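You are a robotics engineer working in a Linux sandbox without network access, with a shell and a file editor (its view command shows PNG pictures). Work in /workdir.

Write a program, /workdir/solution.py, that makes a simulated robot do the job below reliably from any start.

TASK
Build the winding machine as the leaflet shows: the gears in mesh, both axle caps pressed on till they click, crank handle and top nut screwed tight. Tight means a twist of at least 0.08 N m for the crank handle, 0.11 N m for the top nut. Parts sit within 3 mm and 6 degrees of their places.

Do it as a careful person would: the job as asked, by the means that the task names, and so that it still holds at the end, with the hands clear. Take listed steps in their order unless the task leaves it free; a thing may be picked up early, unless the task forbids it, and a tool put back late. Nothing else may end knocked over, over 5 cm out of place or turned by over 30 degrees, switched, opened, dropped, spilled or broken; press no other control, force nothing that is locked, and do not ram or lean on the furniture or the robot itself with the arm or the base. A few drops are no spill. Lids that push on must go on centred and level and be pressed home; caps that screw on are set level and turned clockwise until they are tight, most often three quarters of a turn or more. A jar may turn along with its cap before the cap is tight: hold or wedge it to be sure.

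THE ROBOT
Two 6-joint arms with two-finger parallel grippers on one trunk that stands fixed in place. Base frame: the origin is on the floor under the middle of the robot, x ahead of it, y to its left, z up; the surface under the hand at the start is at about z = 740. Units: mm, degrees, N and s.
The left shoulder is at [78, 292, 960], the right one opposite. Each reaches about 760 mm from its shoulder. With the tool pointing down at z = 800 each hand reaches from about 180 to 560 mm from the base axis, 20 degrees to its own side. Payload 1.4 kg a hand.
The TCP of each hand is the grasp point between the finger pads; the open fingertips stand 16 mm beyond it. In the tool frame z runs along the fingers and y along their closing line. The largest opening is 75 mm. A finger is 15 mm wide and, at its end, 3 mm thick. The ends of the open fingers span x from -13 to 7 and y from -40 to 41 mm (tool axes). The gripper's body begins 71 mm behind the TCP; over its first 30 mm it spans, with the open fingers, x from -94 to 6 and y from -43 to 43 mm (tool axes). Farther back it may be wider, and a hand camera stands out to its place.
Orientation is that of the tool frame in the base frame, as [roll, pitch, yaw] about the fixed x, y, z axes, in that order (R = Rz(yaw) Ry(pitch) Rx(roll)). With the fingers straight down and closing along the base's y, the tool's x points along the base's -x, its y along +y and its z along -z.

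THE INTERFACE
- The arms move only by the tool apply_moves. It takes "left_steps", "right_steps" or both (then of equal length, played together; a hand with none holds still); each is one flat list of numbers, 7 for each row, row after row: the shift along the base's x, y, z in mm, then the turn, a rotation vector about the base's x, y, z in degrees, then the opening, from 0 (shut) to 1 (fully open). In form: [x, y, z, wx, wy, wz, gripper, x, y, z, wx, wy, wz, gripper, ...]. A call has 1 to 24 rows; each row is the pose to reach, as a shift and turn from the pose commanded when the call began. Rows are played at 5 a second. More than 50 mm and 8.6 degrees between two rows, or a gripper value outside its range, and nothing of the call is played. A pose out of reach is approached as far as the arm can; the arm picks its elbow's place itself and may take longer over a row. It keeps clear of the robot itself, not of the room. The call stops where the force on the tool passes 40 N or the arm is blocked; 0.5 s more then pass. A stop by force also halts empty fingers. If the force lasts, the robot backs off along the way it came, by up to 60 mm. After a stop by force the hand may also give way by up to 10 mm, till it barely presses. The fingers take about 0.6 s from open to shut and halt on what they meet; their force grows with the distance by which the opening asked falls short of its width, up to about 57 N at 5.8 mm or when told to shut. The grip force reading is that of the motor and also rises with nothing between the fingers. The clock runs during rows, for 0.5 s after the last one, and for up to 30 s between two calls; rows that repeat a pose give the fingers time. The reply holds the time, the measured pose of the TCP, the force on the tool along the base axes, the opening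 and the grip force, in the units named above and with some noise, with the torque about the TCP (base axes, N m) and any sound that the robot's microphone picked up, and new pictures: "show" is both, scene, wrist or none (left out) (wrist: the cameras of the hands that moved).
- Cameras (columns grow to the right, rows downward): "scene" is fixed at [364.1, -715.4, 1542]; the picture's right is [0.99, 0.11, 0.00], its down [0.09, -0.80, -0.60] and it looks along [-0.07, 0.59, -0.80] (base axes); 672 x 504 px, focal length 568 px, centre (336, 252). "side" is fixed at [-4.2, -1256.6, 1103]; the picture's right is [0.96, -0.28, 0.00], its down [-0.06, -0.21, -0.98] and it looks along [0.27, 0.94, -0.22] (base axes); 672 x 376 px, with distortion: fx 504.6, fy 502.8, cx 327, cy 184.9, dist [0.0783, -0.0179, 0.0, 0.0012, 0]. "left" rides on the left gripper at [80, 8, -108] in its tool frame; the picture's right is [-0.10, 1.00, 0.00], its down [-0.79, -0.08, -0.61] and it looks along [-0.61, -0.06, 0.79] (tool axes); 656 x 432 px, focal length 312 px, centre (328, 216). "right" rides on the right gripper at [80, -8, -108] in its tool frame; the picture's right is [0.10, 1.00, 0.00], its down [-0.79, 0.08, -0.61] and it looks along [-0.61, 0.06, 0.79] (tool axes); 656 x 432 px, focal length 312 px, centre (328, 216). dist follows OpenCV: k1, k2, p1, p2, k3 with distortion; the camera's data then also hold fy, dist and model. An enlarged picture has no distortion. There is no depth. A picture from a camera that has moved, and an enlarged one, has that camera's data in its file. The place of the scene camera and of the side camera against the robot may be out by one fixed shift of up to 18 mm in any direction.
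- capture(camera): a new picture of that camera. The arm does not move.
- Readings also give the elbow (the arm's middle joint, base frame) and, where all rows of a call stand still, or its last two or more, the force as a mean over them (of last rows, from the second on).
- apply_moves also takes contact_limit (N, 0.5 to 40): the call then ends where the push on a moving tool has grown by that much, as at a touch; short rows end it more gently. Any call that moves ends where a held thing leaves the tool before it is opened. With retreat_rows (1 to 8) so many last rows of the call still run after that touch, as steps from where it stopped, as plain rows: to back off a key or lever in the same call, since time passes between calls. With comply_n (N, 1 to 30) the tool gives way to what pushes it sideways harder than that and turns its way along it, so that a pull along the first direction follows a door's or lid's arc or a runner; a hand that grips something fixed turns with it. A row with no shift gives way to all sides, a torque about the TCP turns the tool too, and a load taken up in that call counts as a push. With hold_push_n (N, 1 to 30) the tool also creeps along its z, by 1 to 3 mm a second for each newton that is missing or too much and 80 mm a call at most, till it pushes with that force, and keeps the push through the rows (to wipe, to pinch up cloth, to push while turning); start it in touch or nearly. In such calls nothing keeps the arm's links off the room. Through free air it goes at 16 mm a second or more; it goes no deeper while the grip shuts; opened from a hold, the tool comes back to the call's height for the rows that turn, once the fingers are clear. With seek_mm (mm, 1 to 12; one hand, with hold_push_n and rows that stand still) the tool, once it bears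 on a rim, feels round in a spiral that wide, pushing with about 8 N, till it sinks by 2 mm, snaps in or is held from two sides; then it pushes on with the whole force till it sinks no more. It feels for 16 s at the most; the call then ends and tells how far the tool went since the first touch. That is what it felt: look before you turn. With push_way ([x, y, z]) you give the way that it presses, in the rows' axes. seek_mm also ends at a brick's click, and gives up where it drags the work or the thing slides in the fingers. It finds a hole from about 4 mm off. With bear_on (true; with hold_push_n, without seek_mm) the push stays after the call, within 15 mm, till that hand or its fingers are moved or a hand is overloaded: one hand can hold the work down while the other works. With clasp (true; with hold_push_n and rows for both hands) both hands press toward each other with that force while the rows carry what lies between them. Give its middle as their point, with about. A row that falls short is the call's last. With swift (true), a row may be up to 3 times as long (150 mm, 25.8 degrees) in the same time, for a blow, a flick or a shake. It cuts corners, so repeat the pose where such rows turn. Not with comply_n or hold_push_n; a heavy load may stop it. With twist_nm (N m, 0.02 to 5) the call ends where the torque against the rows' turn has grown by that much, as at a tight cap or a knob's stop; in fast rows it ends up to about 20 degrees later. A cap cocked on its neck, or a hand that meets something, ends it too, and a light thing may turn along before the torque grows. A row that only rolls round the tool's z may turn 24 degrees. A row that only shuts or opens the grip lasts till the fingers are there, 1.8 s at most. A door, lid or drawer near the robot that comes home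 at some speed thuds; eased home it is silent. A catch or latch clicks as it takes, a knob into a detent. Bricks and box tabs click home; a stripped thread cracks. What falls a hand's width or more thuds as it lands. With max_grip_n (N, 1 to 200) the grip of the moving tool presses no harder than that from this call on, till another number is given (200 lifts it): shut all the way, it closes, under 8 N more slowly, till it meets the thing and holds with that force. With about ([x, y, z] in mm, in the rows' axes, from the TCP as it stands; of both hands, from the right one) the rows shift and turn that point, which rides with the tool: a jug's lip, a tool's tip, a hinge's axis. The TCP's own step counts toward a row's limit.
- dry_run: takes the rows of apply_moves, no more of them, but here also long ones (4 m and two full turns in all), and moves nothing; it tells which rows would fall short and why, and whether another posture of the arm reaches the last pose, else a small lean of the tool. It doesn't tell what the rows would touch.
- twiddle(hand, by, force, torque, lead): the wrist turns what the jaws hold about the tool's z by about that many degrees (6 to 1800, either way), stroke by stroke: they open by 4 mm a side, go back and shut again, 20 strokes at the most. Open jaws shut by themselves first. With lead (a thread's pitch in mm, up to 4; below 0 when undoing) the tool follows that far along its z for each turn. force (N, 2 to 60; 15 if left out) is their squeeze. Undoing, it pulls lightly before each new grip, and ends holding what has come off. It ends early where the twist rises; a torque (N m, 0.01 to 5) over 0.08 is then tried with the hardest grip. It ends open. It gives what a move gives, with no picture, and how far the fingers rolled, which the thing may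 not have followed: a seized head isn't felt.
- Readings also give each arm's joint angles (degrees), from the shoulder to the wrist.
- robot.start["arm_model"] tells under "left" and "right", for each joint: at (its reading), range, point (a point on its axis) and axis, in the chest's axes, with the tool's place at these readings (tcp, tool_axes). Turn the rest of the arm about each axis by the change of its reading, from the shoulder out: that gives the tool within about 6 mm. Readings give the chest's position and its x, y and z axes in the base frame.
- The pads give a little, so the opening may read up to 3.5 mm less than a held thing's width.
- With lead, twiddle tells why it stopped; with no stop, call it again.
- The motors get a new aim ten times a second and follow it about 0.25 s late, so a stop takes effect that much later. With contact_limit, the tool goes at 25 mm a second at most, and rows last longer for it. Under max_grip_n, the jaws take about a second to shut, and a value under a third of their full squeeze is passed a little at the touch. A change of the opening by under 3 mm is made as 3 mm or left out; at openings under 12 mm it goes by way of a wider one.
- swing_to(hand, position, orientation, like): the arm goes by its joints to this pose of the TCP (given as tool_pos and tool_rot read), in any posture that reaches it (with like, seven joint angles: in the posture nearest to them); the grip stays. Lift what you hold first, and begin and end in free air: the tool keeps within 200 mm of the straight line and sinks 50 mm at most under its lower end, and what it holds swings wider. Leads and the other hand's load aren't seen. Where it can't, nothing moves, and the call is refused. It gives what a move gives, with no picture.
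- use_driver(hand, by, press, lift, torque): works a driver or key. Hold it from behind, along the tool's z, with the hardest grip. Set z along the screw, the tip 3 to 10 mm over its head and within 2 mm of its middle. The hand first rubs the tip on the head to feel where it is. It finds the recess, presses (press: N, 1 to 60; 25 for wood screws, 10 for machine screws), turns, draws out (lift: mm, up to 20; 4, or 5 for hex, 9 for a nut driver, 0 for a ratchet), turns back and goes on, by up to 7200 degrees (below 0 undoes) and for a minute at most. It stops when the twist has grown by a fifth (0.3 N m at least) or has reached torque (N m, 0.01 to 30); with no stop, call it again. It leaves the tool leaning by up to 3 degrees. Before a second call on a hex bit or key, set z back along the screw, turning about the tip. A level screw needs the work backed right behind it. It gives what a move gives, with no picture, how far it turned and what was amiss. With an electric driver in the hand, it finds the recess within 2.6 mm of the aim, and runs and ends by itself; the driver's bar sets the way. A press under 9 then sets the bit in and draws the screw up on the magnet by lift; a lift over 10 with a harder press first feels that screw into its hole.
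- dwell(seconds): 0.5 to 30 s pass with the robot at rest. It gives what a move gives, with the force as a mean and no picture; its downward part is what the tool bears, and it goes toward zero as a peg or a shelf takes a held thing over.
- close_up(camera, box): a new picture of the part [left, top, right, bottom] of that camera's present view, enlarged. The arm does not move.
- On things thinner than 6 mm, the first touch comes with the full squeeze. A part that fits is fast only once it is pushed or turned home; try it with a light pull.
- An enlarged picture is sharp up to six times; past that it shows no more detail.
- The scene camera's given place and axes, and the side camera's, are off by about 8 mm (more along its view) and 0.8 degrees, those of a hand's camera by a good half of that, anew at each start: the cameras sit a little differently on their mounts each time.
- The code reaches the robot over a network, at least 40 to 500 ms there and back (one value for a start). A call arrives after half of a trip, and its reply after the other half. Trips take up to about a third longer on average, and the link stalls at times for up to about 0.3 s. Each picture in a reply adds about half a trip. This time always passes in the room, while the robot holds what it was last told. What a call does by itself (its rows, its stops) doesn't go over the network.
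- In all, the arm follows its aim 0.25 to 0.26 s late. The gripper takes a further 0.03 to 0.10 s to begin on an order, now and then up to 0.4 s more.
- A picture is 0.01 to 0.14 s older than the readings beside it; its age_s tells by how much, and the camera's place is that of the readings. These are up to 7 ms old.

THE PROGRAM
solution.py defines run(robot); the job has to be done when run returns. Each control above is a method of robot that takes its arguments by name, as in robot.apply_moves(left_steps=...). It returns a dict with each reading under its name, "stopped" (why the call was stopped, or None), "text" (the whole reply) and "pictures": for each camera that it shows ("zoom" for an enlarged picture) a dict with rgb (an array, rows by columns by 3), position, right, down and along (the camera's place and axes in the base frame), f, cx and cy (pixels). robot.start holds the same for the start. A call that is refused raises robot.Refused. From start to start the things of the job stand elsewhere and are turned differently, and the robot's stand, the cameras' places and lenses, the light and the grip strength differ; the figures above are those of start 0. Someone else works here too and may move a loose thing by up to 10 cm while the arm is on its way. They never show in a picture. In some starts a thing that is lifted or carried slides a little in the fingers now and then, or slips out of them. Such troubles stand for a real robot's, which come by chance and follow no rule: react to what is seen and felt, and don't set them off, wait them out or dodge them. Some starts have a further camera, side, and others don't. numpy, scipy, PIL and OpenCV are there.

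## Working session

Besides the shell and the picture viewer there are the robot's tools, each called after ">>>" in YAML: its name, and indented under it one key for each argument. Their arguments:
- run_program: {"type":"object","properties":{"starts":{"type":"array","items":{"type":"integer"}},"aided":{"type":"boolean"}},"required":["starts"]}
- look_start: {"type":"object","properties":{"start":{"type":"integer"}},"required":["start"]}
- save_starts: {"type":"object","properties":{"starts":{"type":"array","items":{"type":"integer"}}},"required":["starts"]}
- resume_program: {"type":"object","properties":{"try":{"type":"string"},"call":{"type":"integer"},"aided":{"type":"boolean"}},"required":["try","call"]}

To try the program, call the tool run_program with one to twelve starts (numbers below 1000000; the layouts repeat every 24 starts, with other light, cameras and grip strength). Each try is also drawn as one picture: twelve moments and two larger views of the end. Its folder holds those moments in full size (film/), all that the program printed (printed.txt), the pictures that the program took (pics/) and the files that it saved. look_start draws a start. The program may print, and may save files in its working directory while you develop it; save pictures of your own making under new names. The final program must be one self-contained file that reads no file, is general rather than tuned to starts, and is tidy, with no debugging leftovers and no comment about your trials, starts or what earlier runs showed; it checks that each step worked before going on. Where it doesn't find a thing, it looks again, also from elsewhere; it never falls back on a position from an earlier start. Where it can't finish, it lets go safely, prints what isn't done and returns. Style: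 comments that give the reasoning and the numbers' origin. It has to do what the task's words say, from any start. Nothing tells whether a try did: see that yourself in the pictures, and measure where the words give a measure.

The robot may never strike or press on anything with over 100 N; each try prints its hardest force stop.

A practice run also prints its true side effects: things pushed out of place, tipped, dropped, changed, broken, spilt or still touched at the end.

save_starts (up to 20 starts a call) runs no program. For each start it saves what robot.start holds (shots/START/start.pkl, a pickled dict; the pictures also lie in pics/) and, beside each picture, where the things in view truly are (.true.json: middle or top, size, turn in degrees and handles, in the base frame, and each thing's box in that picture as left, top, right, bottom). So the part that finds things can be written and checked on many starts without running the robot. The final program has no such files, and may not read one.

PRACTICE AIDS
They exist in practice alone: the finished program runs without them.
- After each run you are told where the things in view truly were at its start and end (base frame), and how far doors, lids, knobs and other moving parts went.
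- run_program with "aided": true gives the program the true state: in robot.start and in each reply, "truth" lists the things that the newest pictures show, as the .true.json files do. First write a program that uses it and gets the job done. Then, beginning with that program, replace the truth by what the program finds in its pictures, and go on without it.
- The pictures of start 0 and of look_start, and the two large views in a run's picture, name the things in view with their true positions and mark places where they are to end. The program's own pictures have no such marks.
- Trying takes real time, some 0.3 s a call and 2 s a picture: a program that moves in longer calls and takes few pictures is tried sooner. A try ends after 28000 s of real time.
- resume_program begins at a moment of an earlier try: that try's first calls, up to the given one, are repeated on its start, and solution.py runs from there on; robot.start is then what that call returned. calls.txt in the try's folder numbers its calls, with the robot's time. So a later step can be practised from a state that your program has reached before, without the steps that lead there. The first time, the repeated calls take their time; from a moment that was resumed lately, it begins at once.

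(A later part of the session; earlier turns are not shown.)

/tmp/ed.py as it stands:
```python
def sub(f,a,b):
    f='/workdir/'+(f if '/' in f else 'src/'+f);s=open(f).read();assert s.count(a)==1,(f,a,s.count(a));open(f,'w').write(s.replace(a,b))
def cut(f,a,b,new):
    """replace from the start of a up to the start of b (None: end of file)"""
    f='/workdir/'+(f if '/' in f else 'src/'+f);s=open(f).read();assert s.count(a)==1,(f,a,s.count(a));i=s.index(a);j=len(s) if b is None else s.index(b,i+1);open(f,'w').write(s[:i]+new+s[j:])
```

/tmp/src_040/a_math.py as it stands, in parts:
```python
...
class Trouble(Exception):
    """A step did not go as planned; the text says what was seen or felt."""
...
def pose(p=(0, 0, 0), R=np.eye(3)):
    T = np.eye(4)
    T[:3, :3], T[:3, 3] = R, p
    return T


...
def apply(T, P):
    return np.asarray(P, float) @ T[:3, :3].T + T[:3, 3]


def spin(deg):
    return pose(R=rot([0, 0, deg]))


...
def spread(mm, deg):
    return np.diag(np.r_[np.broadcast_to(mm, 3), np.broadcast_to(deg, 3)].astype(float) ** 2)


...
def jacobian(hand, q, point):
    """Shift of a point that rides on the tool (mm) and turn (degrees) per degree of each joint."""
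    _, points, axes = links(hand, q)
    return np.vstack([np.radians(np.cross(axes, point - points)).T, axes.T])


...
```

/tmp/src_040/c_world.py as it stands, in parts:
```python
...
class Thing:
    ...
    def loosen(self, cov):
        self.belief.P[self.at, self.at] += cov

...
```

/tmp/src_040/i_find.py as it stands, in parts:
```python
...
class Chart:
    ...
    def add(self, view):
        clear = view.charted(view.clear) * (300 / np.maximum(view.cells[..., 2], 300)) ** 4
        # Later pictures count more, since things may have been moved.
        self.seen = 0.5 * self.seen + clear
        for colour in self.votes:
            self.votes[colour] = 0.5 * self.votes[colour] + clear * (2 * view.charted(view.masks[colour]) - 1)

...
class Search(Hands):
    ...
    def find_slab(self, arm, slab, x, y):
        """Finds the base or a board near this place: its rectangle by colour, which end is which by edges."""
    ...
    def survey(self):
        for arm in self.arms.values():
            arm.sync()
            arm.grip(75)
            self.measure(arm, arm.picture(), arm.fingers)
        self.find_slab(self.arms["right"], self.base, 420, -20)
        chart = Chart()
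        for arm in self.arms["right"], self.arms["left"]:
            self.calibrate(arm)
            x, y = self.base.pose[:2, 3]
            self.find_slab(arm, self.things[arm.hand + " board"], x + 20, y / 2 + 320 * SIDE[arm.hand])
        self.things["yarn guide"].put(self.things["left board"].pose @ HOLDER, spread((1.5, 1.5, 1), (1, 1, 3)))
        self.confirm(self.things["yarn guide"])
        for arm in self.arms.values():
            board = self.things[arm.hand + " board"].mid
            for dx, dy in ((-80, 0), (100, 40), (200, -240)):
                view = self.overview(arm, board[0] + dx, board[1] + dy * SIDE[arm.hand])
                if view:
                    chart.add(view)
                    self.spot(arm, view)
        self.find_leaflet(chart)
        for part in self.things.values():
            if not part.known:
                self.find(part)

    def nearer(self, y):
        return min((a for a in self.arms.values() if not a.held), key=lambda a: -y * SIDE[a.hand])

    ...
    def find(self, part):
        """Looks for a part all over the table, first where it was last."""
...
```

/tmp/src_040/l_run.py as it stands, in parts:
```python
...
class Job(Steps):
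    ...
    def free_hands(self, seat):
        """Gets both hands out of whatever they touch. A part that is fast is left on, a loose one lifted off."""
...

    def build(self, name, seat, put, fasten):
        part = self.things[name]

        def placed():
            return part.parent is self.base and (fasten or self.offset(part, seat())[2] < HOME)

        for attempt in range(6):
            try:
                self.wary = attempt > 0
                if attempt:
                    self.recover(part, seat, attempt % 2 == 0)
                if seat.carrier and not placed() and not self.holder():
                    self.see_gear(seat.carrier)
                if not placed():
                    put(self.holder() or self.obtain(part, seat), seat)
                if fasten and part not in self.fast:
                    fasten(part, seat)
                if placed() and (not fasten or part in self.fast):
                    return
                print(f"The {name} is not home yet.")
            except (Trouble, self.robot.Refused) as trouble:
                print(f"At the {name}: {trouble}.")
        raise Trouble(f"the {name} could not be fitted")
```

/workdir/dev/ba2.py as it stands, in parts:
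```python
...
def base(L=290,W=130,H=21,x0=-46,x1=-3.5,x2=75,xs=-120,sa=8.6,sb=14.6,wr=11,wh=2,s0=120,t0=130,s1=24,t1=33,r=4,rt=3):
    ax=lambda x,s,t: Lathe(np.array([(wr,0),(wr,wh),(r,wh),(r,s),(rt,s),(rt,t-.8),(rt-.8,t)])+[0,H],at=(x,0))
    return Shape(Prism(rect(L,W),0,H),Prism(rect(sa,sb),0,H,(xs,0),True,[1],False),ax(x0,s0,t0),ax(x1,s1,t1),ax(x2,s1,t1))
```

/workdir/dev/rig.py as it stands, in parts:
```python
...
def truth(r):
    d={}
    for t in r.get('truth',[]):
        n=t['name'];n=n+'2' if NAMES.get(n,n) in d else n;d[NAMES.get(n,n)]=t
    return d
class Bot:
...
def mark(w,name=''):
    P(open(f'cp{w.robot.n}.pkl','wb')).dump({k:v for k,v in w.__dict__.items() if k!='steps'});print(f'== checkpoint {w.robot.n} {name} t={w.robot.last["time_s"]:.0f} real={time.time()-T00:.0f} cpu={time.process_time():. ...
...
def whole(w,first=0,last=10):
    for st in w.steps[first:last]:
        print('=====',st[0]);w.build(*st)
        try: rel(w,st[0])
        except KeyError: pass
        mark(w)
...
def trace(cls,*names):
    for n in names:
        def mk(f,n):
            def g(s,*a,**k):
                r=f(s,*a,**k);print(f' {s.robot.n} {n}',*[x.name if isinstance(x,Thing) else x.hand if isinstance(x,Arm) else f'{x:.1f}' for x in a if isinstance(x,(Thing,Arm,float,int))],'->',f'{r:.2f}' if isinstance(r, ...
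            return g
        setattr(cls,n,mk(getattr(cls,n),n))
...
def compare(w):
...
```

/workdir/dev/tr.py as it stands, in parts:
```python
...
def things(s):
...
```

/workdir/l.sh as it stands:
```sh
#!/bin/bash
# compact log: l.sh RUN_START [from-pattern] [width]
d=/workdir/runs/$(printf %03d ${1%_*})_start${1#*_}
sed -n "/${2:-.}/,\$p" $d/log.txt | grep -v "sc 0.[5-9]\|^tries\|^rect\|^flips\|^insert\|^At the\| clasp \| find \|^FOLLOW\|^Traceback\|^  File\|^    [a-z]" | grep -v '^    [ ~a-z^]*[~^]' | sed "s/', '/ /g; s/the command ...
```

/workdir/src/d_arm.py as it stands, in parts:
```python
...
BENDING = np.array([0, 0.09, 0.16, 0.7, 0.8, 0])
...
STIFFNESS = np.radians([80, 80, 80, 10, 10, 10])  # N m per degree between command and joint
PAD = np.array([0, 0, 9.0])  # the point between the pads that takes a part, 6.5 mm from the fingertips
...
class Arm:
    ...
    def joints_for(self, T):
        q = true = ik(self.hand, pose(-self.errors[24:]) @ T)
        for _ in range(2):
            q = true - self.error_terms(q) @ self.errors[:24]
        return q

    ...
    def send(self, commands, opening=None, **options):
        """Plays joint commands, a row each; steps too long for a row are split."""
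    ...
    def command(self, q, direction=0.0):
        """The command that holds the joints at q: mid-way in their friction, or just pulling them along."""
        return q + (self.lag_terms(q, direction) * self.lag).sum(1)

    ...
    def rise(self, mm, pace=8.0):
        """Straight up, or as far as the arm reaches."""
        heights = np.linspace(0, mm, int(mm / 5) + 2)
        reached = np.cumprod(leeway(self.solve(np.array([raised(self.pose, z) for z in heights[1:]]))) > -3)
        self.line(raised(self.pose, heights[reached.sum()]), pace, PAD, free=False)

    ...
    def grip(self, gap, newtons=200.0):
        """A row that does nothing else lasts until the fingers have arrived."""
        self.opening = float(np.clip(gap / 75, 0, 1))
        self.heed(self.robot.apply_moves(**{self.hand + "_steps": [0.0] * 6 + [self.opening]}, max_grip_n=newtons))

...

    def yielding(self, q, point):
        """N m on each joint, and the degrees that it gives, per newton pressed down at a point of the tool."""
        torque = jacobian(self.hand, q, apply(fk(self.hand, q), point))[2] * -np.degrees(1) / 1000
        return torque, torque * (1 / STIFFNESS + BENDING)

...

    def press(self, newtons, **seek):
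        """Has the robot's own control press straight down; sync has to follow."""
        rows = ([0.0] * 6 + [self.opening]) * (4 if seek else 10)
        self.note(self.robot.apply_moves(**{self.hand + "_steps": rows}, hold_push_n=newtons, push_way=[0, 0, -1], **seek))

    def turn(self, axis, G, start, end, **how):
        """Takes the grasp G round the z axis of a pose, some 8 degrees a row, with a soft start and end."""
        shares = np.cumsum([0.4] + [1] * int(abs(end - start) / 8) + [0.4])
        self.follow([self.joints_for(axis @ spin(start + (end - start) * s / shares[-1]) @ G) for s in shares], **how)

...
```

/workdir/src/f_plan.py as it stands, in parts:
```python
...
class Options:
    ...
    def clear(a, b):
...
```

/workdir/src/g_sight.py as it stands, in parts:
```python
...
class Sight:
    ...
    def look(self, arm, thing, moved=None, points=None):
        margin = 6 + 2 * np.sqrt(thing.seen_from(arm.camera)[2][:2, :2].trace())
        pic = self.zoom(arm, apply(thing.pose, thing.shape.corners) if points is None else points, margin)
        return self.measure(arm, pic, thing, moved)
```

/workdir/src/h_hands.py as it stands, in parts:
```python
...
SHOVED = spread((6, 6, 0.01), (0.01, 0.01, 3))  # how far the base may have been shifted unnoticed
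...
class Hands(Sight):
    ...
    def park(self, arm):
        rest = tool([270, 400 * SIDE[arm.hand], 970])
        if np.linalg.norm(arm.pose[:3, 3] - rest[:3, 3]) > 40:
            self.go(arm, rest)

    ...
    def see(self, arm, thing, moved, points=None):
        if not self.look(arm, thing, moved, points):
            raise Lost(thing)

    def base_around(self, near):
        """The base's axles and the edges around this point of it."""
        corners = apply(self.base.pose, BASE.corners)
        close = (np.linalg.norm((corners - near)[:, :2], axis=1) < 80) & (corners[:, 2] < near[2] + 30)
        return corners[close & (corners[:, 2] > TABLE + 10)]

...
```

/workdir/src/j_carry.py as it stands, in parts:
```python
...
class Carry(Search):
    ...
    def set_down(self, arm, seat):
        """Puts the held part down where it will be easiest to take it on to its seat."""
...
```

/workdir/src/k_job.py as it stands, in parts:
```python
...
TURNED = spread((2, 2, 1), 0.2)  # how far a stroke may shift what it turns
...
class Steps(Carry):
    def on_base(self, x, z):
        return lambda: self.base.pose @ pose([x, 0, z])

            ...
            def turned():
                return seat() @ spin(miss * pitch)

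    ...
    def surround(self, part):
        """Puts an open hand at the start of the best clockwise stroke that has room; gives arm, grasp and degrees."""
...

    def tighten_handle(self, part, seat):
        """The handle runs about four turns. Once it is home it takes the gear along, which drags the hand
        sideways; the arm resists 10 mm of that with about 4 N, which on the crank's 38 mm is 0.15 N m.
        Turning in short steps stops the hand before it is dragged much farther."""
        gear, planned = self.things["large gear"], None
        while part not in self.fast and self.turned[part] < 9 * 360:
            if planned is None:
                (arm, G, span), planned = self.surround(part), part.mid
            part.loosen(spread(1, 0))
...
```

```bash
cd /workdir; PYTHONPATH=/tmp python3 -c "
from ed import *
sub('j_carry.py','8 + 10 * (not upright) + len(costs)','10 + len(costs)')"; sed -n '/===== top nut/,/===== crank/p' runs/040_start3/log.txt | grep -v "^tries\|^rect\|^flips" | cut -c1-150 | tail -62; ./l.sh 40_3 "." 200 | grep TROUBLE | head -3
```

```text
   602 r base     f994 sc 0.53 0.81 d [ 1.3  0.2  1.4  0.1 -0.8  0. ] 0.9s
   602 r top nut  f994 sc 0.74 d [-0.1  0.9  0.9 -0.   0.1 -0.1] 0.1s
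   603 l base     f662 sc 0.90 d [-0.2 -0.  -0.1  0.   0.2 -0.1] 0.2s
   606 r base     f1107 sc 0.80 0.81 d [-0.  0.  0.  0. -0. -0.] 0.9s
   607 r top nut  f1870 sc 0.64 d [-0.3  2.9  0.5  0.4  0.  -0.2] 0.1s
 608 leave left 35.0 -> 7.00
stroke right 160 0.00011459665254114654
   612 r base     f801 sc 0.93 0.92 d [-0.3  1.3  1.  -0.2  0.1 -0.2] 0.9s
   613 r top nut  f1659 sc 0.70 0.71 d [ 0.1 -0.4  0.4  0.2  0.   0.1] 0.3s
   615 r top nut  f1492 sc 0.69 0.70 d [-0.1  0.5  0.3  0.  -0.1 -0. ] 0.2s
   617 r top nut  f1346 sc 0.71 0.71 d [ 0.1  0.1  0.4  0.  -0.   0. ] 0.2s
turned 0 6.77 [0.02, 0.0, -0.01]
   623 r top nut  f1320 sc 0.67 0.67 d [-0.4  0.2  0.9 -0.1 -0.   0.1] 0.2s
turned 160 6.29 [-0.06, 0.04, -0.02]
   629 r top nut  f1317 sc 0.69 0.70 d [-0.2  0.2  0.9 -0.1 -0.1  0. ] 0.2s
turned 320 5.76 [0.02, -0.04, 0.0]
   635 r top nut  f1317 sc 0.69 0.69 d [-0.1 -0.2  0.6 -0.  -0.1  0. ] 0.2s
turned 480 5.23 [-0.04, 0.02, -0.05]
   640 r top nut  f1320 sc 0.70 0.70 d [-0.2 -0.   0.3 -0.   0.   0. ] 0.2s
turned 640 5.02 [-0.04, 0.0, -0.11]
   646 r top nut  f1318 sc 0.67 0.68 d [-0.1  0.1  0.9 -0.  -0.1  0. ] 0.2s
turned 800 4.46 [-0.06, -0.01, -0.05]
   651 r top nut  f1315 sc 0.71 0.71 d [ 0.1 -0.1  0.6 -0.   0.1  0. ] 0.2s
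turned 960 4.09 [-0.01, -0.02, -0.02]
   657 r top nut  f1326 sc 0.71 0.71 d [-0.  -0.7  0.2  0.   0.1 -0. ] 0.2s
turned 1120 3.67 [-0.04, 0.0, -0.06]
   663 r top nut  f1324 sc 0.65 0.65 d [ 0.2 -0.4  0.3 -0.   0.  -0. ] 0.2s
turned 1280 3.24 [-0.01, -0.04, -0.05]
   669 r top nut  f1316 sc 0.72 0.72 d [-0.2  0.1  0.7 -0.  -0.   0. ] 0.2s
turned 1440 2.86 [0.0, -0.01, -0.03]
   674 r top nut  f1325 sc 0.72 0.72 d [-0.1 -0.4  0.6  0.  -0.   0. ] 0.2s
turned 1600 2.26 [-0.04, 0.0, -0.03]
   680 r top nut  f1324 sc 0.67 0.67 d [ 0.1 -0.5  0.4  0.   0.1  0. ] 0.2s
turned 1760 1.86 [-0.03, -0.01, -0.02]
   685 r top nut  f1315 sc 0.71 0.71 d [-0.  -0.6  0.3  0.  -0.  -0. ] 0.3s
turned 1920 1.33 [0.0, -0.03, -0.04]
   690 r top nut  f1317 sc 0.68 0.68 d [-0.1  0.3  0.6 -0.  -0.1  0.1] 0.2s
turned 2080 1.02 [-0.03, -0.02, 0.01]
   696 r top nut  f1320 sc 0.72 0.72 d [ 0.   0.1  0.3 -0.  -0.   0. ] 0.2s
turned 2240 0.86 [-0.03, -0.02, -0.04]
   ## stop 698 stopped in row 18 (right hand): the held thing left the tool; the commanded pose is now the measured one
TROUBLE 699 the right arm was stopped in row 18 (right hand): the held thing left the tool ['build:86', 'tighten_nut:260', 'turn:281', 'follow:160', '
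FOLLOW 699 the right arm was stopped in row 18 (right hand): the held thing left the tool from [ 41.07  22.92  95.37  62.27  88.08 -73.58] to [27.78 2
At the top nut: the right arm was stopped in row 18 (right hand): the held thing left the tool.
   712 r base     f540 sc 0.89 d [ 0.9  0.6  0.9 -0.1  0.9 -0.5] 0.9s
   714 r base     f1010 sc 0.85 0.85 d [ 0.5  0.5  0.4 -0.1  0.1  0. ] 0.9s
   715 r top nut  f1868 sc 0.63 d [-1.   0.9  0.7  0.5 -0.  -0.1] 0.1s
stroke right 160 0.00011459665254114654
   718 r base     f762 sc 0.92 0.91 d [ 1.   1.2  1.  -0.2  0.1  0. ] 1.1s
   719 r top nut  f1691 sc 0.73 0.73 d [ 0.1 -0.4  0.1  0.1 -0.1  0.1] 0.4s
   721 r top nut  f1502 sc 0.72 0.72 d [-0.   0.2 -0.1  0.1 -0.   0. ] 0.2s
   723 r top nut  f1356 sc 0.72 0.72 d [ 0.   0.2 -0.1  0.  -0.   0. ] 0.2s
turned 2240 0.92 [0.04, 0.01, 0.0]
   729 r top nut  f1322 sc 0.71 0.71 d [ 0.1  0.5  0.2 -0.   0.   0. ] 0.2s
turned 2400 1.09 [-0.02, -0.02, -0.01]
   735 r top nut  f1324 sc 0.72 0.72 d [ 0.   0.5  0.4 -0.1 -0.   0. ] 0.2s
turned 2560 1.02 [-0.03, -0.01, -0.04]
   742 r top nut  f1324 sc 0.72 0.72 d [ 0.1  0.2  0.1 -0.  -0.  -0. ] 0.2s
turned 2720 1.10 [0.0, -0.01, 0.03]
   TRUE top nut: in base [-45.6   1. ] foot 120.0 top 137.0 yaw 35.0 tilt 0 base [394.0, -104.0] -14.0 0
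== checkpoint 743  t=1453 real=1811 cpu=272
===== crank handle
TROUBLE 66 there is no clear way for the left arm ['find:293 overview:151 <genexpr>:151 view:55 go:27 find_way:168']
TROUBLE 95 the right arm was stopped in row 10 (right hand): the held thing left the tool ['bring:230 go:28 travel:184 follow:160 send:125 heed:131']
TROUBLE 699 the right arm was stopped in row 18 (right hand): the held thing left the tool ['build:86 tighten_nut:260 turn:281 follow:160 send:125 heed:131']
```

```bash
cd /workdir; cat > /tmp/e4.py <<'E'
from ed import *
cut('d_arm.py','    def yielding(self','    def press(self','''    def pull(self, T, point):
        """The level force at a point of the tool that has bent the two soft wrist joints away from the pose T.
        Their friction, worth up to 2 N, comes on top of it."""
        levers = np.degrees(jacobian(self.hand, self.q, apply(self.pose, point))[:2, 3:5]) / 1000
        return np.r_[np.linalg.lstsq(levers.T, (STIFFNESS * (self.q - self.joints_for(T)))[3:5], rcond=0.2)[0], 0]

    def push(self, q, point, newtons):
        """Presses down at a point of the tool, which at the joint angles q just bears on the work. Each joint
        is led by what that force would bend it, so that the point neither slides nor tips. Beyond 11 degrees
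        of lead the robot takes the arm for blocked, so its own pressing has to add the rest."""
        torque = -np.degrees(jacobian(self.hand, q, apply(fk(self.hand, q), point))[2]) / 1000
        lead = torque * (1 / STIFFNESS + BENDING)
        hold, led = self.command(q, np.clip(torque / 0.05, -1, 1)), min(newtons, 8.8 / np.abs(lead).max())
        if led > self.pushing:
            self.send([hold + lead * n for n in np.r_[np.linspace(self.pushing, led, 5)[1:], led]])
            self.pushing = led
        if newtons > led + 2:
            self.press(min(newtons + 4, 30))

''')
cut('k_job.py','    def tighten_handle(self',None,'''    def wind(self, arm, part, G, span):
        """One stroke on the handle; tells whether it was a whole one. The gear turns freely, so all the twist
        on the handle comes back as a sideways pull on the hand, with the crank as its lever. The handle is
        tight when the wrist's bend shows 0.1 N m, or when the pull drags the base, which takes over 3 N (0.11 N m)."""
        axle, axis = self.on_base(LARGE_X, DECK), pose(part.pose[:3, 3], self.base.pose[:3, :3])
        before, end, torque = axle()[:3, 3], 0, 0.0
        arm.grip(0, 40)
        while end < span:
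            step = min(20 if torque < 0.045 else 10, span - end)
            arm.turn(axis, G, -end, -end - step, free=False, relax=False)
            end, self.turned[part] = end + step, self.turned[part] + step
            pads = apply(arm.pose, PAD)
            torque = np.cross(arm.pull(axis @ spin(-end) @ G, PAD), pads - axle()[:3, 3])[2] / 1000
            if torque > 0.045:
                self.look(arm, self.base, SHOVED, self.base_around(pads))
            drag, slid = (pads - axis[:3, 3]) * [1, 1, 0], np.linalg.norm(axle()[:3, 3] - before)
            print('wind', self.turned[part], f'{torque:.3f} {np.linalg.norm(drag):.1f} {slid:.1f}', arm.reply[arm.hand + '_wrist_torque'][2], self.robot.truth['base']['centre'][:2])
            if torque > 0.1 or slid > 7 or np.linalg.norm(drag) > 22:
                if self.turned[part] > 2.5 * 360 and torque > 0.045:
                    self.fast.add(part)
                break
        arm.send([arm.command(arm.q)])
        arm.grip(arm.gap + OPEN + 2)
        part.local = inv(self.base.pose) @ pose(drag) @ axis
        return end == span and part not in self.fast

    def tighten_handle(self, part, seat):
        """The handle runs about four turns. Where it has taken the gear along, the stroke is planned anew."""
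        while part not in self.fast and self.turned[part] < 9 * 360:
            arm, G, span = self.surround(part)
            planned = part.mid
            while self.turned[part] < 9 * 360:
                part.loosen(spread(1, 0))
                self.see(arm, part, TURNED)
                if not self.wind(arm, part, G, span) or np.linalg.norm((part.mid - planned)[:2]) > 5:
                    break
                arm.turn(part.pose, G, -span, 0)
            arm.rise(45)
''')
sub('i_find.py','''        self.find_slab(self.arms["right"], self.base, 420, -20)
''','''        self.find_slab(self.arms["right"], self.base, 420, -20)  # the middle of the table
''')
sub('i_find.py','''        for part in self.things.values():
            if not part.known:
                self.find(part)
''','''        for part in self.things.values():
            # A part that stays hidden is sought again when its turn comes.
            with contextlib.suppress(Trouble):
                if not part.known:
                    self.find(part)
''')
sub('l_run.py','''    def build(self''','''    def prepare(self):
        for _ in range(3):
            try:
                return self.survey()
            except (Trouble, self.robot.Refused) as trouble:
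                print(f"While looking round: {trouble}.")
                self.free_hands(None)
        raise Trouble("the table could not be surveyed")

    def build(self''')
open('/workdir/src/l_run.py','a').write('''
    def retire(self, seat):
        """Leaves both hands empty and clear. With a seat, the step there was broken off."""
        if seat:
            with contextlib.suppress(Trouble, self.robot.Refused):
                self.free_hands(seat)
        for arm in self.arms.values():
            for _ in range(3):
                with contextlib.suppress(Trouble, self.robot.Refused):
                    if arm.held:
                        self.set_down(arm, seat)
                    self.park(arm)
                    break


def run(robot):
    job = Job(robot)
    left = list(job.steps)
    try:
        job.prepare()
        while left:
            job.build(*left[0])
            left.pop(0)
    except (Trouble, robot.Refused) as trouble:
        print(f"Giving up, since {trouble}. Not done: {', '.join(step[0] for step in left)}.")
    job.retire(left[0][1] if left else None)
    if not left:
        print("The winding machine is built.")
''')
E
PYTHONPATH=/tmp python3 /tmp/e4.py
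cat > solution.py <<'E'
import sys;sys.path.insert(0,'/workdir/dev')
from rig import *
trace(Carry,'take','hand_over','set_down','clasp','find','bring','enter','ease','lower','leave')
@guarded
def run(robot):
    w=Job(Bot(robot))
    try: w.prepare()
    finally: mark(w);compare(w)
    whole(w)
    w.retire(None);print('ALL DONE')
E
cp solution.py /tmp/sol_full.py; python3 -c "import solution"; python3 -m pyflakes src/k_job.py 2>/dev/null | grep -v "may be undefined" | head
```

```text
(no output)
```

>>> run_program:
  starts: [0,1,2,4,5,6,7,8,9,10,11,12]
  aided: true

```text
start 0: the program ran to its end; ended at 72 s after 41 calls; force stops 0; side effects: none; picture: runs/041_start0/film.png
truly, at the start (base frame, mm): machine base middle [383.0, -14.0, 816.0], turned 141.0 degrees; large gear middle [473.0, -303.0, 757.0], turned -100.0 degrees; idler gear middle [271.0, -224.0, 756.0], turned -34.0 degrees; spindle gear middle [280.0, -297.0, 780.0], turned 169.0 degrees; yarn plate middle [513.0, 318.0, 754.0], turned -14.0 degrees; winding core middle [282.0, 250.0, 776.0], turned -97.0 degrees; yarn guide middle [432.0, 359.0, 801.0], turned 4.0 degrees; axle cap middle [273.0, -424.0, 750.0], turned 75.0 degrees; axle cap middle [503.0, -392.0, 753.0], turned -118.0 degrees; crank handle middle [378.0, -450.0, 753.0], turned -178.0 degrees; top nut middle [497.0, 206.0, 754.0], turned -161.0 degrees; machine parts board middle [377.0, 295.0, 751.0], turned -86.0 degrees; gear board middle [403.0, -327.0, 749.0], turned -100.0 degrees; machine leaflet middle [687.0, -78.0, 873.0], turned -89.0 degrees
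truly, at the end (base frame, mm): machine base middle [383.0, -14.0, 816.0], turned 141.0 degrees; large gear middle [473.0, -303.0, 757.0], turned -100.0 degrees; idler gear middle [271.0, -224.0, 756.0], turned -34.0 degrees; spindle gear middle [280.0, -297.0, 780.0], turned 169.0 degrees; yarn plate middle [513.0, 318.0, 754.0], turned -14.0 degrees; winding core middle [282.0, 250.0, 776.0], turned -97.0 degrees; yarn guide middle [432.0, 359.0, 801.0], turned 4.0 degrees; axle cap middle [273.0, -424.0, 750.0], turned 75.0 degrees; axle cap middle [503.0, -392.0, 753.0], turned -118.0 degrees; crank handle middle [378.0, -450.0, 753.0], turned -178.0 degrees; top nut middle [497.0, 206.0, 754.0], turned -161.0 degrees; machine parts board middle [377.0, 295.0, 751.0], turned -86.0 degrees; gear board middle [403.0, -327.0, 749.0], turned -100.0 degrees
EXC ValueError('need at least one array to concatenate') ['prepare:73', 'survey:263', 'spot:194', 'blobs:69', 'vstack:292']

start 1: the program ran to its end; ended at 77 s after 42 calls; force stops 0; side effects: none; picture: runs/041_start1/film.png
truly, at the start (base frame, mm): machine base middle [460.0, 65.0, 816.0], turned 131.0 degrees; large gear middle [622.0, -218.0, 757.0], turned 85.0 degrees; idler gear middle [471.0, -144.0, 757.0], turned -126.0 degrees; spindle gear middle [407.0, -346.0, 778.0], turned -17.0 degrees; yarn plate middle [541.0, 299.0, 754.0], turned 169.0 degrees; winding core middle [429.0, 456.0, 776.0], turned 70.0 degrees; yarn guide middle [559.0, 448.0, 801.0], turned -4.0 degrees; axle cap middle [364.0, -130.0, 747.0], turned -92.0 degrees; axle cap middle [498.0, -265.0, 753.0], turned -175.0 degrees; crank handle middle [359.0, -292.0, 750.0], turned -162.0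 degrees; top nut middle [669.0, 468.0, 748.0], turned -41.0 degrees; gear board middle [525.0, -227.0, 749.0], turned -92.0 degrees; machine parts board middle [495.0, 393.0, 751.0], turned -94.0 degrees
truly, at the end (base frame, mm): machine base middle [460.0, 65.0, 816.0], turned 131.0 degrees; large gear middle [622.0, -218.0, 757.0], turned 85.0 degrees; idler gear middle [471.0, -144.0, 757.0], turned -126.0 degrees; spindle gear middle [407.0, -346.0, 778.0], turned -17.0 degrees; yarn plate middle [541.0, 299.0, 754.0], turned 169.0 degrees; winding core middle [429.0, 456.0, 776.0], turned 70.0 degrees; yarn guide middle [559.0, 448.0, 801.0], turned -4.0 degrees; axle cap middle [364.0, -130.0, 747.0], turned -92.0 degrees; axle cap middle [498.0, -265.0, 753.0], turned -175.0 degrees; crank handle middle [359.0, -292.0, 750.0], turned -162.0 degrees; top nut middle [669.0, 468.0, 748.0], turned -41.0 degrees; machine parts board middle [495.0, 393.0, 751.0], turned -94.0 degrees; gear board middle [525.0, -227.0, 749.0], turned -92.0 degrees
EXC ValueError('need at least one array to concatenate') ['prepare:73', 'survey:263', 'spot:194', 'blobs:69', 'vstack:292']

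start 2: the program ran to its end; ended at 132 s after 67 calls; force stops 0; side effects: none; picture: runs/041_start2/film.png
truly, at the start (base frame, mm): machine base middle [497.0, -49.0, 816.0], turned -70.0 degrees; large gear middle [616.0, -447.0, 757.0], turned 8.0 degrees; idler gear middle [345.0, -453.0, 756.0], turned -36.0 degrees; spindle gear middle [496.0, -259.0, 780.0], turned -12.0 degrees; yarn plate middle [517.0, 214.0, 754.0], turned 28.0 degrees; winding core middle [321.0, 201.0, 774.0], turned 137.0 degrees; yarn guide middle [510.0, 368.0, 801.0], turned 9.0 degrees; axle cap middle [377.0, -366.0, 753.0], turned 149.0 degrees; axle cap middle [361.0, -261.0, 753.0], turned 67.0 degrees; crank handle middle [602.0, -317.0, 755.0], turned 171.0 degrees; top nut middle [600.0, 365.0, 752.0], turned -90.0 degrees; gear board middle [478.0, -345.0, 749.0], turned -93.0 degrees; machine parts board middle [460.0, 300.0, 751.0], turned -81.0 degrees
truly, at the end (base frame, mm): machine base middle [497.0, -49.0, 816.0], turned -70.0 degrees; large gear middle [616.0, -447.0, 757.0], turned 8.0 degrees; idler gear middle [345.0, -453.0, 756.0], turned -36.0 degrees; spindle gear middle [496.0, -259.0, 780.0], turned -12.0 degrees; yarn plate middle [517.0, 214.0, 754.0], turned 28.0 degrees; winding core middle [321.0, 201.0, 774.0], turned 137.0 degrees; yarn guide middle [510.0, 368.0, 801.0], turned 9.0 degrees; axle cap middle [377.0, -366.0, 753.0], turned 149.0 degrees; axle cap middle [361.0, -261.0, 753.0], turned 67.0 degrees; crank handle middle [602.0, -317.0, 755.0], turned 171.0 degrees; top nut middle [600.0, 365.0, 752.0], turned -90.0 degrees; machine parts board middle [460.0, 300.0, 751.0], turned -81.0 degrees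; gear board middle [478.0, -345.0, 749.0], turned -93.0 degrees; machine leaflet middle [736.0, -30.0, 873.0], turned -90.0 degrees
EXC ValueError('need at least one array to concatenate') ['g:81', 'find:297', 'spot:194', 'blobs:69', 'vstack:292']

start 4: the program ran to its end; ended at 80 s after 42 calls; force stops 0; side effects: none; picture: runs/041_start4/film.png
truly, at the start (base frame, mm): machine base middle [430.0, -60.0, 816.0], turned 10.0 degrees; large gear middle [518.0, -289.0, 757.0], turned 89.0 degrees; idler gear middle [306.0, -352.0, 754.0], turned 164.0 degrees; spindle gear middle [630.0, -257.0, 777.0], turned -86.0 degrees; yarn plate middle [321.0, 386.0, 754.0], turned 76.0 degrees; winding core middle [535.0, 286.0, 776.0], turned -112.0 degrees; yarn guide middle [502.0, 378.0, 801.0], turned 9.0 degrees; axle cap middle [605.0, -387.0, 753.0], turned 118.0 degrees; axle cap middle [366.0, -413.0, 753.0], turned -14.0 degrees; crank handle middle [363.0, -300.0, 755.0], turned -109.0 degrees; top nut middle [314.0, 225.0, 751.0], turned 22.0 degrees; machine parts board middle [453.0, 309.0, 751.0], turned -81.0 degrees; gear board middle [466.0, -335.0, 749.0], turned -90.0 degrees
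truly, at the end (base frame, mm): machine base middle [430.0, -60.0, 816.0], turned 10.0 degrees; large gear middle [518.0, -289.0, 757.0], turned 89.0 degrees; idler gear middle [306.0, -352.0, 754.0], turned 164.0 degrees; spindle gear middle [630.0, -257.0, 777.0], turned -86.0 degrees; yarn plate middle [321.0, 386.0, 754.0], turned 76.0 degrees; winding core middle [535.0, 286.0, 776.0], turned -112.0 degrees; yarn guide middle [502.0, 378.0, 801.0], turned 9.0 degrees; axle cap middle [605.0, -387.0, 753.0], turned 118.0 degrees; axle cap middle [366.0, -413.0, 753.0], turned -14.0 degrees; crank handle middle [363.0, -300.0, 755.0], turned -109.0 degrees; top nut middle [314.0, 225.0, 751.0], turned 22.0 degrees; machine leaflet middle [727.0, 5.0, 873.0], turned -88.0 degrees; gear board middle [466.0, -335.0, 749.0], turned -90.0 degrees; machine parts board middle [453.0, 309.0, 751.0], turned -81.0 degrees
EXC ValueError('need at least one array to concatenate') ['prepare:73', 'survey:263', 'spot:194', 'blobs:69', 'vstack:292']

start 5: the program ran to its end; ended at 82 s after 42 calls; force stops 0; side effects: none; picture: runs/041_start5/film.png
truly, at the start (base frame, mm): machine base middle [357.0, 108.0, 816.0], turned -7.0 degrees; large gear middle [444.0, -193.0, 757.0], turned 100.0 degrees; idler gear middle [221.0, -275.0, 755.0], turned 142.0 degrees; spindle gear middle [244.0, -121.0, 780.0], turned 23.0 degrees; yarn plate middle [224.0, 412.0, 752.0], turned -17.0 degrees; winding core middle [417.0, 358.0, 776.0], turned 25.0 degrees; yarn guide middle [441.0, 458.0, 801.0], turned 1.0 degrees; axle cap middle [292.0, -282.0, 753.0], turned -166.0 degrees; axle cap middle [405.0, -284.0, 753.0], turned -74.0 degrees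; crank handle middle [258.0, -192.0, 755.0], turned 138.0 degrees; top nut middle [299.0, 291.0, 754.0], turned 114.0 degrees; machine parts board middle [382.0, 397.0, 751.0], turned -89.0 degrees; gear board middle [376.0, -207.0, 749.0], turned -94.0 degrees; machine leaflet middle [636.0, 70.0, 873.0], turned -90.0 degrees
truly, at the end (base frame, mm): machine base middle [357.0, 108.0, 816.0], turned -7.0 degrees; large gear middle [444.0, -193.0, 757.0], turned 100.0 degrees; idler gear middle [221.0, -275.0, 755.0], turned 142.0 degrees; spindle gear middle [244.0, -121.0, 780.0], turned 23.0 degrees; yarn plate middle [224.0, 412.0, 752.0], turned -17.0 degrees; winding core middle [417.0, 358.0, 776.0], turned 25.0 degrees; yarn guide middle [441.0, 458.0, 801.0], turned 1.0 degrees; axle cap middle [292.0, -282.0, 753.0], turned -166.0 degrees; axle cap middle [405.0, -284.0, 753.0], turned -74.0 degrees; crank handle middle [258.0, -192.0, 755.0], turned 138.0 degrees; top nut middle [299.0, 291.0, 754.0], turned 114.0 degrees; machine parts board middle [382.0, 397.0, 751.0], turned -89.0 degrees; gear board middle [376.0, -207.0, 749.0], turned -94.0 degrees
EXC ValueError('need at least one array to concatenate') ['prepare:73', 'survey:263', 'spot:194', 'blobs:69', 'vstack:292']

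start 6: the program ran to its end; ended at 62 s after 39 calls; force stops 0; side effects: none; picture: runs/041_start6/film.png
truly, at the start (base frame, mm): machine base middle [440.0, -132.0, 816.0], turned 62.0 degrees; large gear middle [523.0, -387.0, 757.0], turned -89.0 degrees; idler gear middle [312.0, -357.0, 756.0], turned 165.0 degrees; spindle gear middle [344.0, -459.0, 780.0], turned 138.0 degrees; yarn plate middle [564.0, 129.0, 754.0], turned -115.0 degrees; winding core middle [511.0, 301.0, 774.0], turned -177.0 degrees; yarn guide middle [526.0, 235.0, 801.0], turned 0.0 degrees; axle cap middle [566.0, -559.0, 747.0], turned -73.0 degrees; axle cap middle [426.0, -552.0, 747.0], turned 175.0 degrees; crank handle middle [429.0, -385.0, 755.0], turned 148.0 degrees; top nut middle [418.0, 194.0, 754.0], turned -54.0 degrees; gear board middle [459.0, -424.0, 749.0], turned -89.0 degrees; machine parts board middle [466.0, 175.0, 751.0], turned -90.0 degrees
truly, at the end (base frame, mm): machine base middle [440.0, -132.0, 816.0], turned 62.0 degrees; large gear middle [523.0, -387.0, 757.0], turned -89.0 degrees; idler gear middle [312.0, -357.0, 756.0], turned 165.0 degrees; spindle gear middle [344.0, -459.0, 780.0], turned 138.0 degrees; yarn plate middle [564.0, 129.0, 754.0], turned -115.0 degrees; winding core middle [511.0, 301.0, 774.0], turned -177.0 degrees; yarn guide middle [526.0, 235.0, 801.0], turned 0.0 degrees; axle cap middle [566.0, -559.0, 747.0], turned -73.0 degrees; axle cap middle [426.0, -552.0, 747.0], turned 175.0 degrees; crank handle middle [429.0, -385.0, 755.0], turned 148.0 degrees; top nut middle [418.0, 194.0, 754.0], turned -54.0 degrees; machine parts board middle [466.0, 175.0, 751.0], turned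 -90.0 degrees; gear board middle [459.0, -424.0, 749.0], turned -89.0 degrees
truly, parts that move: light switch rocker turns from -7 (shut) to 7 (open) degrees: 7 at the start, 7 to 7 on the way, 7 at the end
EXC ValueError('need at least one array to concatenate') ['prepare:73', 'survey:263', 'spot:194', 'blobs:69', 'vstack:292']

start 7: the program ran to its end; ended at 67 s after 41 calls; force stops 0; side effects: none; picture: runs/041_start7/film.png
truly, at the start (base frame, mm): machine base middle [436.0, -110.0, 816.0], turned -99.0 degrees; large gear middle [532.0, -392.0, 757.0], turned 73.0 degrees; idler gear middle [306.0, -503.0, 756.0], turned -33.0 degrees; spindle gear middle [335.0, -386.0, 780.0], turned -49.0 degrees; yarn plate middle [599.0, 233.0, 754.0], turned 72.0 degrees; winding core middle [303.0, 141.0, 773.0], turned -83.0 degrees; yarn guide middle [520.0, 236.0, 801.0], turned 0.0 degrees; axle cap middle [388.0, -456.0, 753.0], turned 167.0 degrees; axle cap middle [493.0, -553.0, 750.0], turned -26.0 degrees; crank handle middle [390.0, -293.0, 749.0], turned -115.0 degrees; top nut middle [453.0, 293.0, 752.0], turned 31.0 degrees; gear board middle [452.0, -434.0, 749.0], turned -91.0 degrees; machine parts board middle [460.0, 176.0, 751.0], turned -90.0 degrees
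truly, at the end (base frame, mm): machine base middle [436.0, -110.0, 816.0], turned -99.0 degrees; large gear middle [532.0, -392.0, 757.0], turned 73.0 degrees; idler gear middle [306.0, -503.0, 756.0], turned -33.0 degrees; spindle gear middle [335.0, -386.0, 780.0], turned -49.0 degrees; yarn plate middle [599.0, 233.0, 754.0], turned 72.0 degrees; winding core middle [303.0, 141.0, 773.0], turned -83.0 degrees; yarn guide middle [520.0, 236.0, 801.0], turned 0.0 degrees; axle cap middle [388.0, -456.0, 753.0], turned 167.0 degrees; axle cap middle [493.0, -553.0, 750.0], turned -26.0 degrees; crank handle middle [390.0, -293.0, 749.0], turned -115.0 degrees; top nut middle [453.0, 293.0, 752.0], turned 31.0 degrees; machine parts board middle [460.0, 176.0, 751.0], turned -90.0 degrees; gear board middle [452.0, -434.0, 749.0], turned -91.0 degrees
EXC ValueError('need at least one array to concatenate') ['prepare:73', 'survey:263', 'spot:194', 'blobs:69', 'vstack:292']

start 8: the program ran to its end; ended at 82 s after 46 calls; force stops 0; side effects: none; picture: runs/041_start8/film.png
truly, at the start (base frame, mm): machine base middle [395.0, -118.0, 816.0], turned -9.0 degrees; large gear middle [476.0, -304.0, 757.0], turned -35.0 degrees; idler gear middle [338.0, -274.0, 757.0], turned -14.0 degrees; spindle gear middle [467.0, -486.0, 778.0], turned -57.0 degrees; yarn plate middle [374.0, 187.0, 754.0], turned -106.0 degrees; winding core middle [573.0, 281.0, 770.0], turned 117.0 degrees; yarn guide middle [441.0, 285.0, 801.0], turned 10.0 degrees; axle cap middle [271.0, -336.0, 750.0], turned 118.0 degrees; axle cap middle [567.0, -427.0, 750.0], turned -132.0 degrees; crank handle middle [241.0, -409.0, 749.0], turned -180.0 degrees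; top nut middle [260.0, 196.0, 754.0], turned 105.0 degrees; machine parts board middle [392.0, 215.0, 751.0], turned -80.0 degrees; gear board middle [419.0, -362.0, 749.0], turned -89.0 degrees; machine leaflet middle [678.0, -62.0, 873.0], turned -91.0 degrees
truly, at the end (base frame, mm): machine base middle [395.0, -118.0, 816.0], turned -9.0 degrees; large gear middle [476.0, -304.0, 757.0], turned -35.0 degrees; idler gear middle [338.0, -274.0, 757.0], turned -14.0 degrees; spindle gear middle [467.0, -486.0, 778.0], turned -57.0 degrees; yarn plate middle [374.0, 187.0, 754.0], turned -106.0 degrees; winding core middle [573.0, 281.0, 770.0], turned 117.0 degrees; yarn guide middle [441.0, 285.0, 801.0], turned 10.0 degrees; axle cap middle [271.0, -336.0, 750.0], turned 118.0 degrees; axle cap middle [567.0, -427.0, 750.0], turned -132.0 degrees; crank handle middle [241.0, -409.0, 749.0], turned -180.0 degrees; top nut middle [260.0, 196.0, 754.0], turned 105.0 degrees; gear board middle [419.0, -362.0, 749.0], turned -89.0 degrees; machine leaflet middle [678.0, -62.0, 873.0], turned -91.0 degrees; machine parts board middle [392.0, 215.0, 751.0], turned -80.0 degrees
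EXC ValueError('need at least one array to concatenate') ['prepare:73', 'survey:263', 'spot:194', 'blobs:69', 'vstack:292']

start 9: the program ran to its end; ended at 85 s after 42 calls; force stops 0; side effects: none; picture: runs/041_start9/film.png
truly, at the start (base frame, mm): machine base middle [390.0, -76.0, 816.0], turned 163.0 degrees; large gear middle [484.0, -384.0, 757.0], turned 27.0 degrees; idler gear middle [261.0, -474.0, 755.0], turned -160.0 degrees; spindle gear middle [339.0, -323.0, 778.0], turned 140.0 degrees; yarn plate middle [303.0, 170.0, 754.0], turned 59.0 degrees; winding core middle [367.0, 293.0, 776.0], turned 150.0 degrees; yarn guide middle [482.0, 241.0, 801.0], turned -2.0 degrees; axle cap middle [317.0, -552.0, 753.0], turned -174.0 degrees; axle cap middle [555.0, -517.0, 753.0], turned -112.0 degrees; crank handle middle [304.0, -389.0, 755.0], turned 91.0 degrees; top nut middle [257.0, 265.0, 748.0], turned 82.0 degrees; gear board middle [419.0, -443.0, 749.0], turned -89.0 degrees; machine parts board middle [420.0, 183.0, 751.0], turned -92.0 degrees
truly, at the end (base frame, mm): machine base middle [390.0, -76.0, 816.0], turned 163.0 degrees; large gear middle [484.0, -384.0, 757.0], turned 27.0 degrees; idler gear middle [261.0, -474.0, 755.0], turned -160.0 degrees; spindle gear middle [339.0, -323.0, 778.0], turned 140.0 degrees; yarn plate middle [303.0, 170.0, 754.0], turned 59.0 degrees; winding core middle [367.0, 293.0, 776.0], turned 150.0 degrees; yarn guide middle [482.0, 241.0, 801.0], turned -2.0 degrees; axle cap middle [317.0, -552.0, 753.0], turned -174.0 degrees; axle cap middle [555.0, -517.0, 753.0], turned -112.0 degrees; crank handle middle [304.0, -389.0, 755.0], turned 91.0 degrees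; top nut middle [257.0, 265.0, 748.0], turned 82.0 degrees; machine parts board middle [420.0, 183.0, 751.0], turned -92.0 degrees; gear board middle [419.0, -443.0, 749.0], turned -89.0 degrees
EXC ValueError('need at least one array to concatenate') ['prepare:73', 'survey:263', 'spot:194', 'blobs:69', 'vstack:292']

start 10: the program ran to its end; ended at 935 s after 501 calls; force stops 0; side effects: none; picture: runs/041_start10/film.png
truly, at the start (base frame, mm): machine base middle [523.0, -115.0, 816.0], turned -178.0 degrees; large gear middle [577.0, -271.0, 757.0], turned 91.0 degrees; idler gear middle [423.0, -453.0, 756.0], turned -78.0 degrees; spindle gear middle [455.0, -293.0, 780.0], turned -153.0 degrees; yarn plate middle [717.0, 207.0, 754.0], turned -165.0 degrees; winding core middle [533.0, 343.0, 776.0], turned -126.0 degrees; yarn guide middle [644.0, 294.0, 801.0], turned -2.0 degrees; axle cap middle [432.0, -351.0, 753.0], turned 162.0 degrees; axle cap middle [496.0, -504.0, 750.0], turned 28.0 degrees; crank handle middle [678.0, -468.0, 755.0], turned -70.0 degrees; top nut middle [488.0, 120.0, 752.0], turned -1.0 degrees; machine parts board middle [582.0, 235.0, 751.0], turned -92.0 degrees; gear board middle [566.0, -385.0, 749.0], turned -90.0 degrees
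truly, at the end (base frame, mm): machine base middle [537.0, -84.0, 816.0], turned -170.0 degrees; large gear middle [464.0, -97.0, 775.0], turned 132.0 degrees; idler gear middle [541.0, -84.0, 775.0], turned -52.0 degrees; spindle gear middle [583.0, -76.0, 798.0], turned -160.0 degrees; yarn plate middle [583.0, -77.0, 812.0], turned -160.0 degrees; winding core middle [533.0, 343.0, 776.0], turned -126.0 degrees; yarn guide middle [644.0, 294.0, 801.0], turned -2.0 degrees; axle cap middle [541.0, -84.0, 794.0], turned 144.0 degrees; axle cap middle [464.0, -97.0, 794.0], turned 149.0 degrees; crank handle middle [678.0, -468.0, 755.0], turned -70.0 degrees; top nut middle [488.0, 120.0, 752.0], turned -1.0 degrees; machine leaflet middle [832.0, -127.0, 873.0], turned -89.0 degrees; gear board middle [566.0, -385.0, 749.0], turned -90.0 degrees; machine parts board middle [582.0, 235.0, 751.0], turned -92.0 degrees
truly, parts that move: light switch rocker turns from -7 (shut) to 7 (open) degrees: 7 at the start, 7 to 7 on the way, 7 at the end
EXC Trouble('the yarn plate could not be fitted') ['run:89', 'run:9', 'whole:70', 'build:101']

start 11: the program ran to its end; ended at 90 s after 55 calls; force stops 0; side effects: none; picture: runs/041_start11/film.png
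truly, at the start (base frame, mm): machine base middle [377.0, -55.0, 816.0], turned -161.0 degrees; large gear middle [488.0, -333.0, 757.0], turned -89.0 degrees; idler gear middle [363.0, -347.0, 757.0], turned -139.0 degrees; spindle gear middle [339.0, -462.0, 780.0], turned -27.0 degrees; yarn plate middle [406.0, 157.0, 754.0], turned 130.0 degrees; winding core middle [297.0, 255.0, 776.0], turned 97.0 degrees; yarn guide middle [467.0, 279.0, 801.0], turned -19.0 degrees; axle cap middle [259.0, -359.0, 747.0], turned 17.0 degrees; axle cap middle [552.0, -422.0, 753.0], turned -130.0 degrees; crank handle middle [284.0, -322.0, 755.0], turned -95.0 degrees; top nut middle [386.0, 289.0, 754.0], turned 152.0 degrees; machine parts board middle [391.0, 242.0, 751.0], turned -109.0 degrees; gear board middle [424.0, -370.0, 749.0], turned -89.0 degrees; machine leaflet middle [699.0, -49.0, 873.0], turned -90.0 degrees
truly, at the end (base frame, mm): machine base middle [377.0, -55.0, 816.0], turned -161.0 degrees; large gear middle [488.0, -333.0, 757.0], turned -89.0 degrees; idler gear middle [363.0, -347.0, 757.0], turned -139.0 degrees; spindle gear middle [339.0, -462.0, 780.0], turned -27.0 degrees; yarn plate middle [406.0, 157.0, 754.0], turned 130.0 degrees; winding core middle [297.0, 255.0, 776.0], turned 97.0 degrees; yarn guide middle [467.0, 279.0, 801.0], turned -19.0 degrees; axle cap middle [259.0, -359.0, 747.0], turned 17.0 degrees; axle cap middle [552.0, -422.0, 753.0], turned -130.0 degrees; crank handle middle [284.0, -322.0, 755.0], turned -95.0 degrees; top nut middle [386.0, 289.0, 754.0], turned 152.0 degrees; machine parts board middle [391.0, 242.0, 751.0], turned -109.0 degrees; gear board middle [424.0, -370.0, 749.0], turned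 -89.0 degrees
truly, parts that move: light switch rocker turns from -7 (shut) to 7 (open) degrees: 7 at the start, 7 to 7 on the way, 7 at the end
EXC ValueError('need at least one array to concatenate') ['prepare:73', 'survey:263', 'spot:194', 'blobs:69', 'vstack:292']

start 12: the program ran to its end; ended at 67 s after 42 calls; force stops 0; side effects: none; picture: runs/041_start12/film.png
truly, at the start (base frame, mm): machine base middle [501.0, 66.0, 816.0], turned -160.0 degrees; large gear middle [601.0, -175.0, 757.0], turned -17.0 degrees; idler gear middle [465.0, -211.0, 757.0], turned 10.0 degrees; spindle gear middle [415.0, -363.0, 778.0], turned -28.0 degrees; yarn plate middle [557.0, 297.0, 754.0], turned -108.0 degrees; winding core middle [541.0, 474.0, 774.0], turned -15.0 degrees; yarn guide middle [578.0, 395.0, 801.0], turned -18.0 degrees; axle cap middle [398.0, -175.0, 753.0], turned -49.0 degrees; axle cap middle [360.0, -272.0, 747.0], turned 146.0 degrees; crank handle middle [690.0, -320.0, 749.0], turned 25.0 degrees; top nut middle [442.0, 273.0, 754.0], turned -175.0 degrees; machine parts board middle [503.0, 356.0, 751.0], turned -108.0 degrees; gear board middle [522.0, -236.0, 749.0], turned -88.0 degrees
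truly, at the end (base frame, mm): machine base middle [501.0, 66.0, 816.0], turned -160.0 degrees; large gear middle [601.0, -175.0, 757.0], turned -17.0 degrees; idler gear middle [465.0, -211.0, 757.0], turned 10.0 degrees; spindle gear middle [415.0, -363.0, 778.0], turned -28.0 degrees; yarn plate middle [557.0, 297.0, 754.0], turned -108.0 degrees; winding core middle [541.0, 474.0, 774.0], turned -15.0 degrees; yarn guide middle [578.0, 395.0, 801.0], turned -18.0 degrees; axle cap middle [398.0, -175.0, 753.0], turned -49.0 degrees; axle cap middle [360.0, -272.0, 747.0], turned 146.0 degrees; crank handle middle [690.0, -320.0, 749.0], turned 25.0 degrees; top nut middle [442.0, 273.0, 754.0], turned -175.0 degrees; machine parts board middle [503.0, 356.0, 751.0], turned -108.0 degrees; gear board middle [522.0, -236.0, 749.0], turned -88.0 degrees
EXC ValueError('need at least one array to concatenate') ['prepare:73', 'survey:263', 'spot:194', 'blobs:69', 'vstack:292']
```

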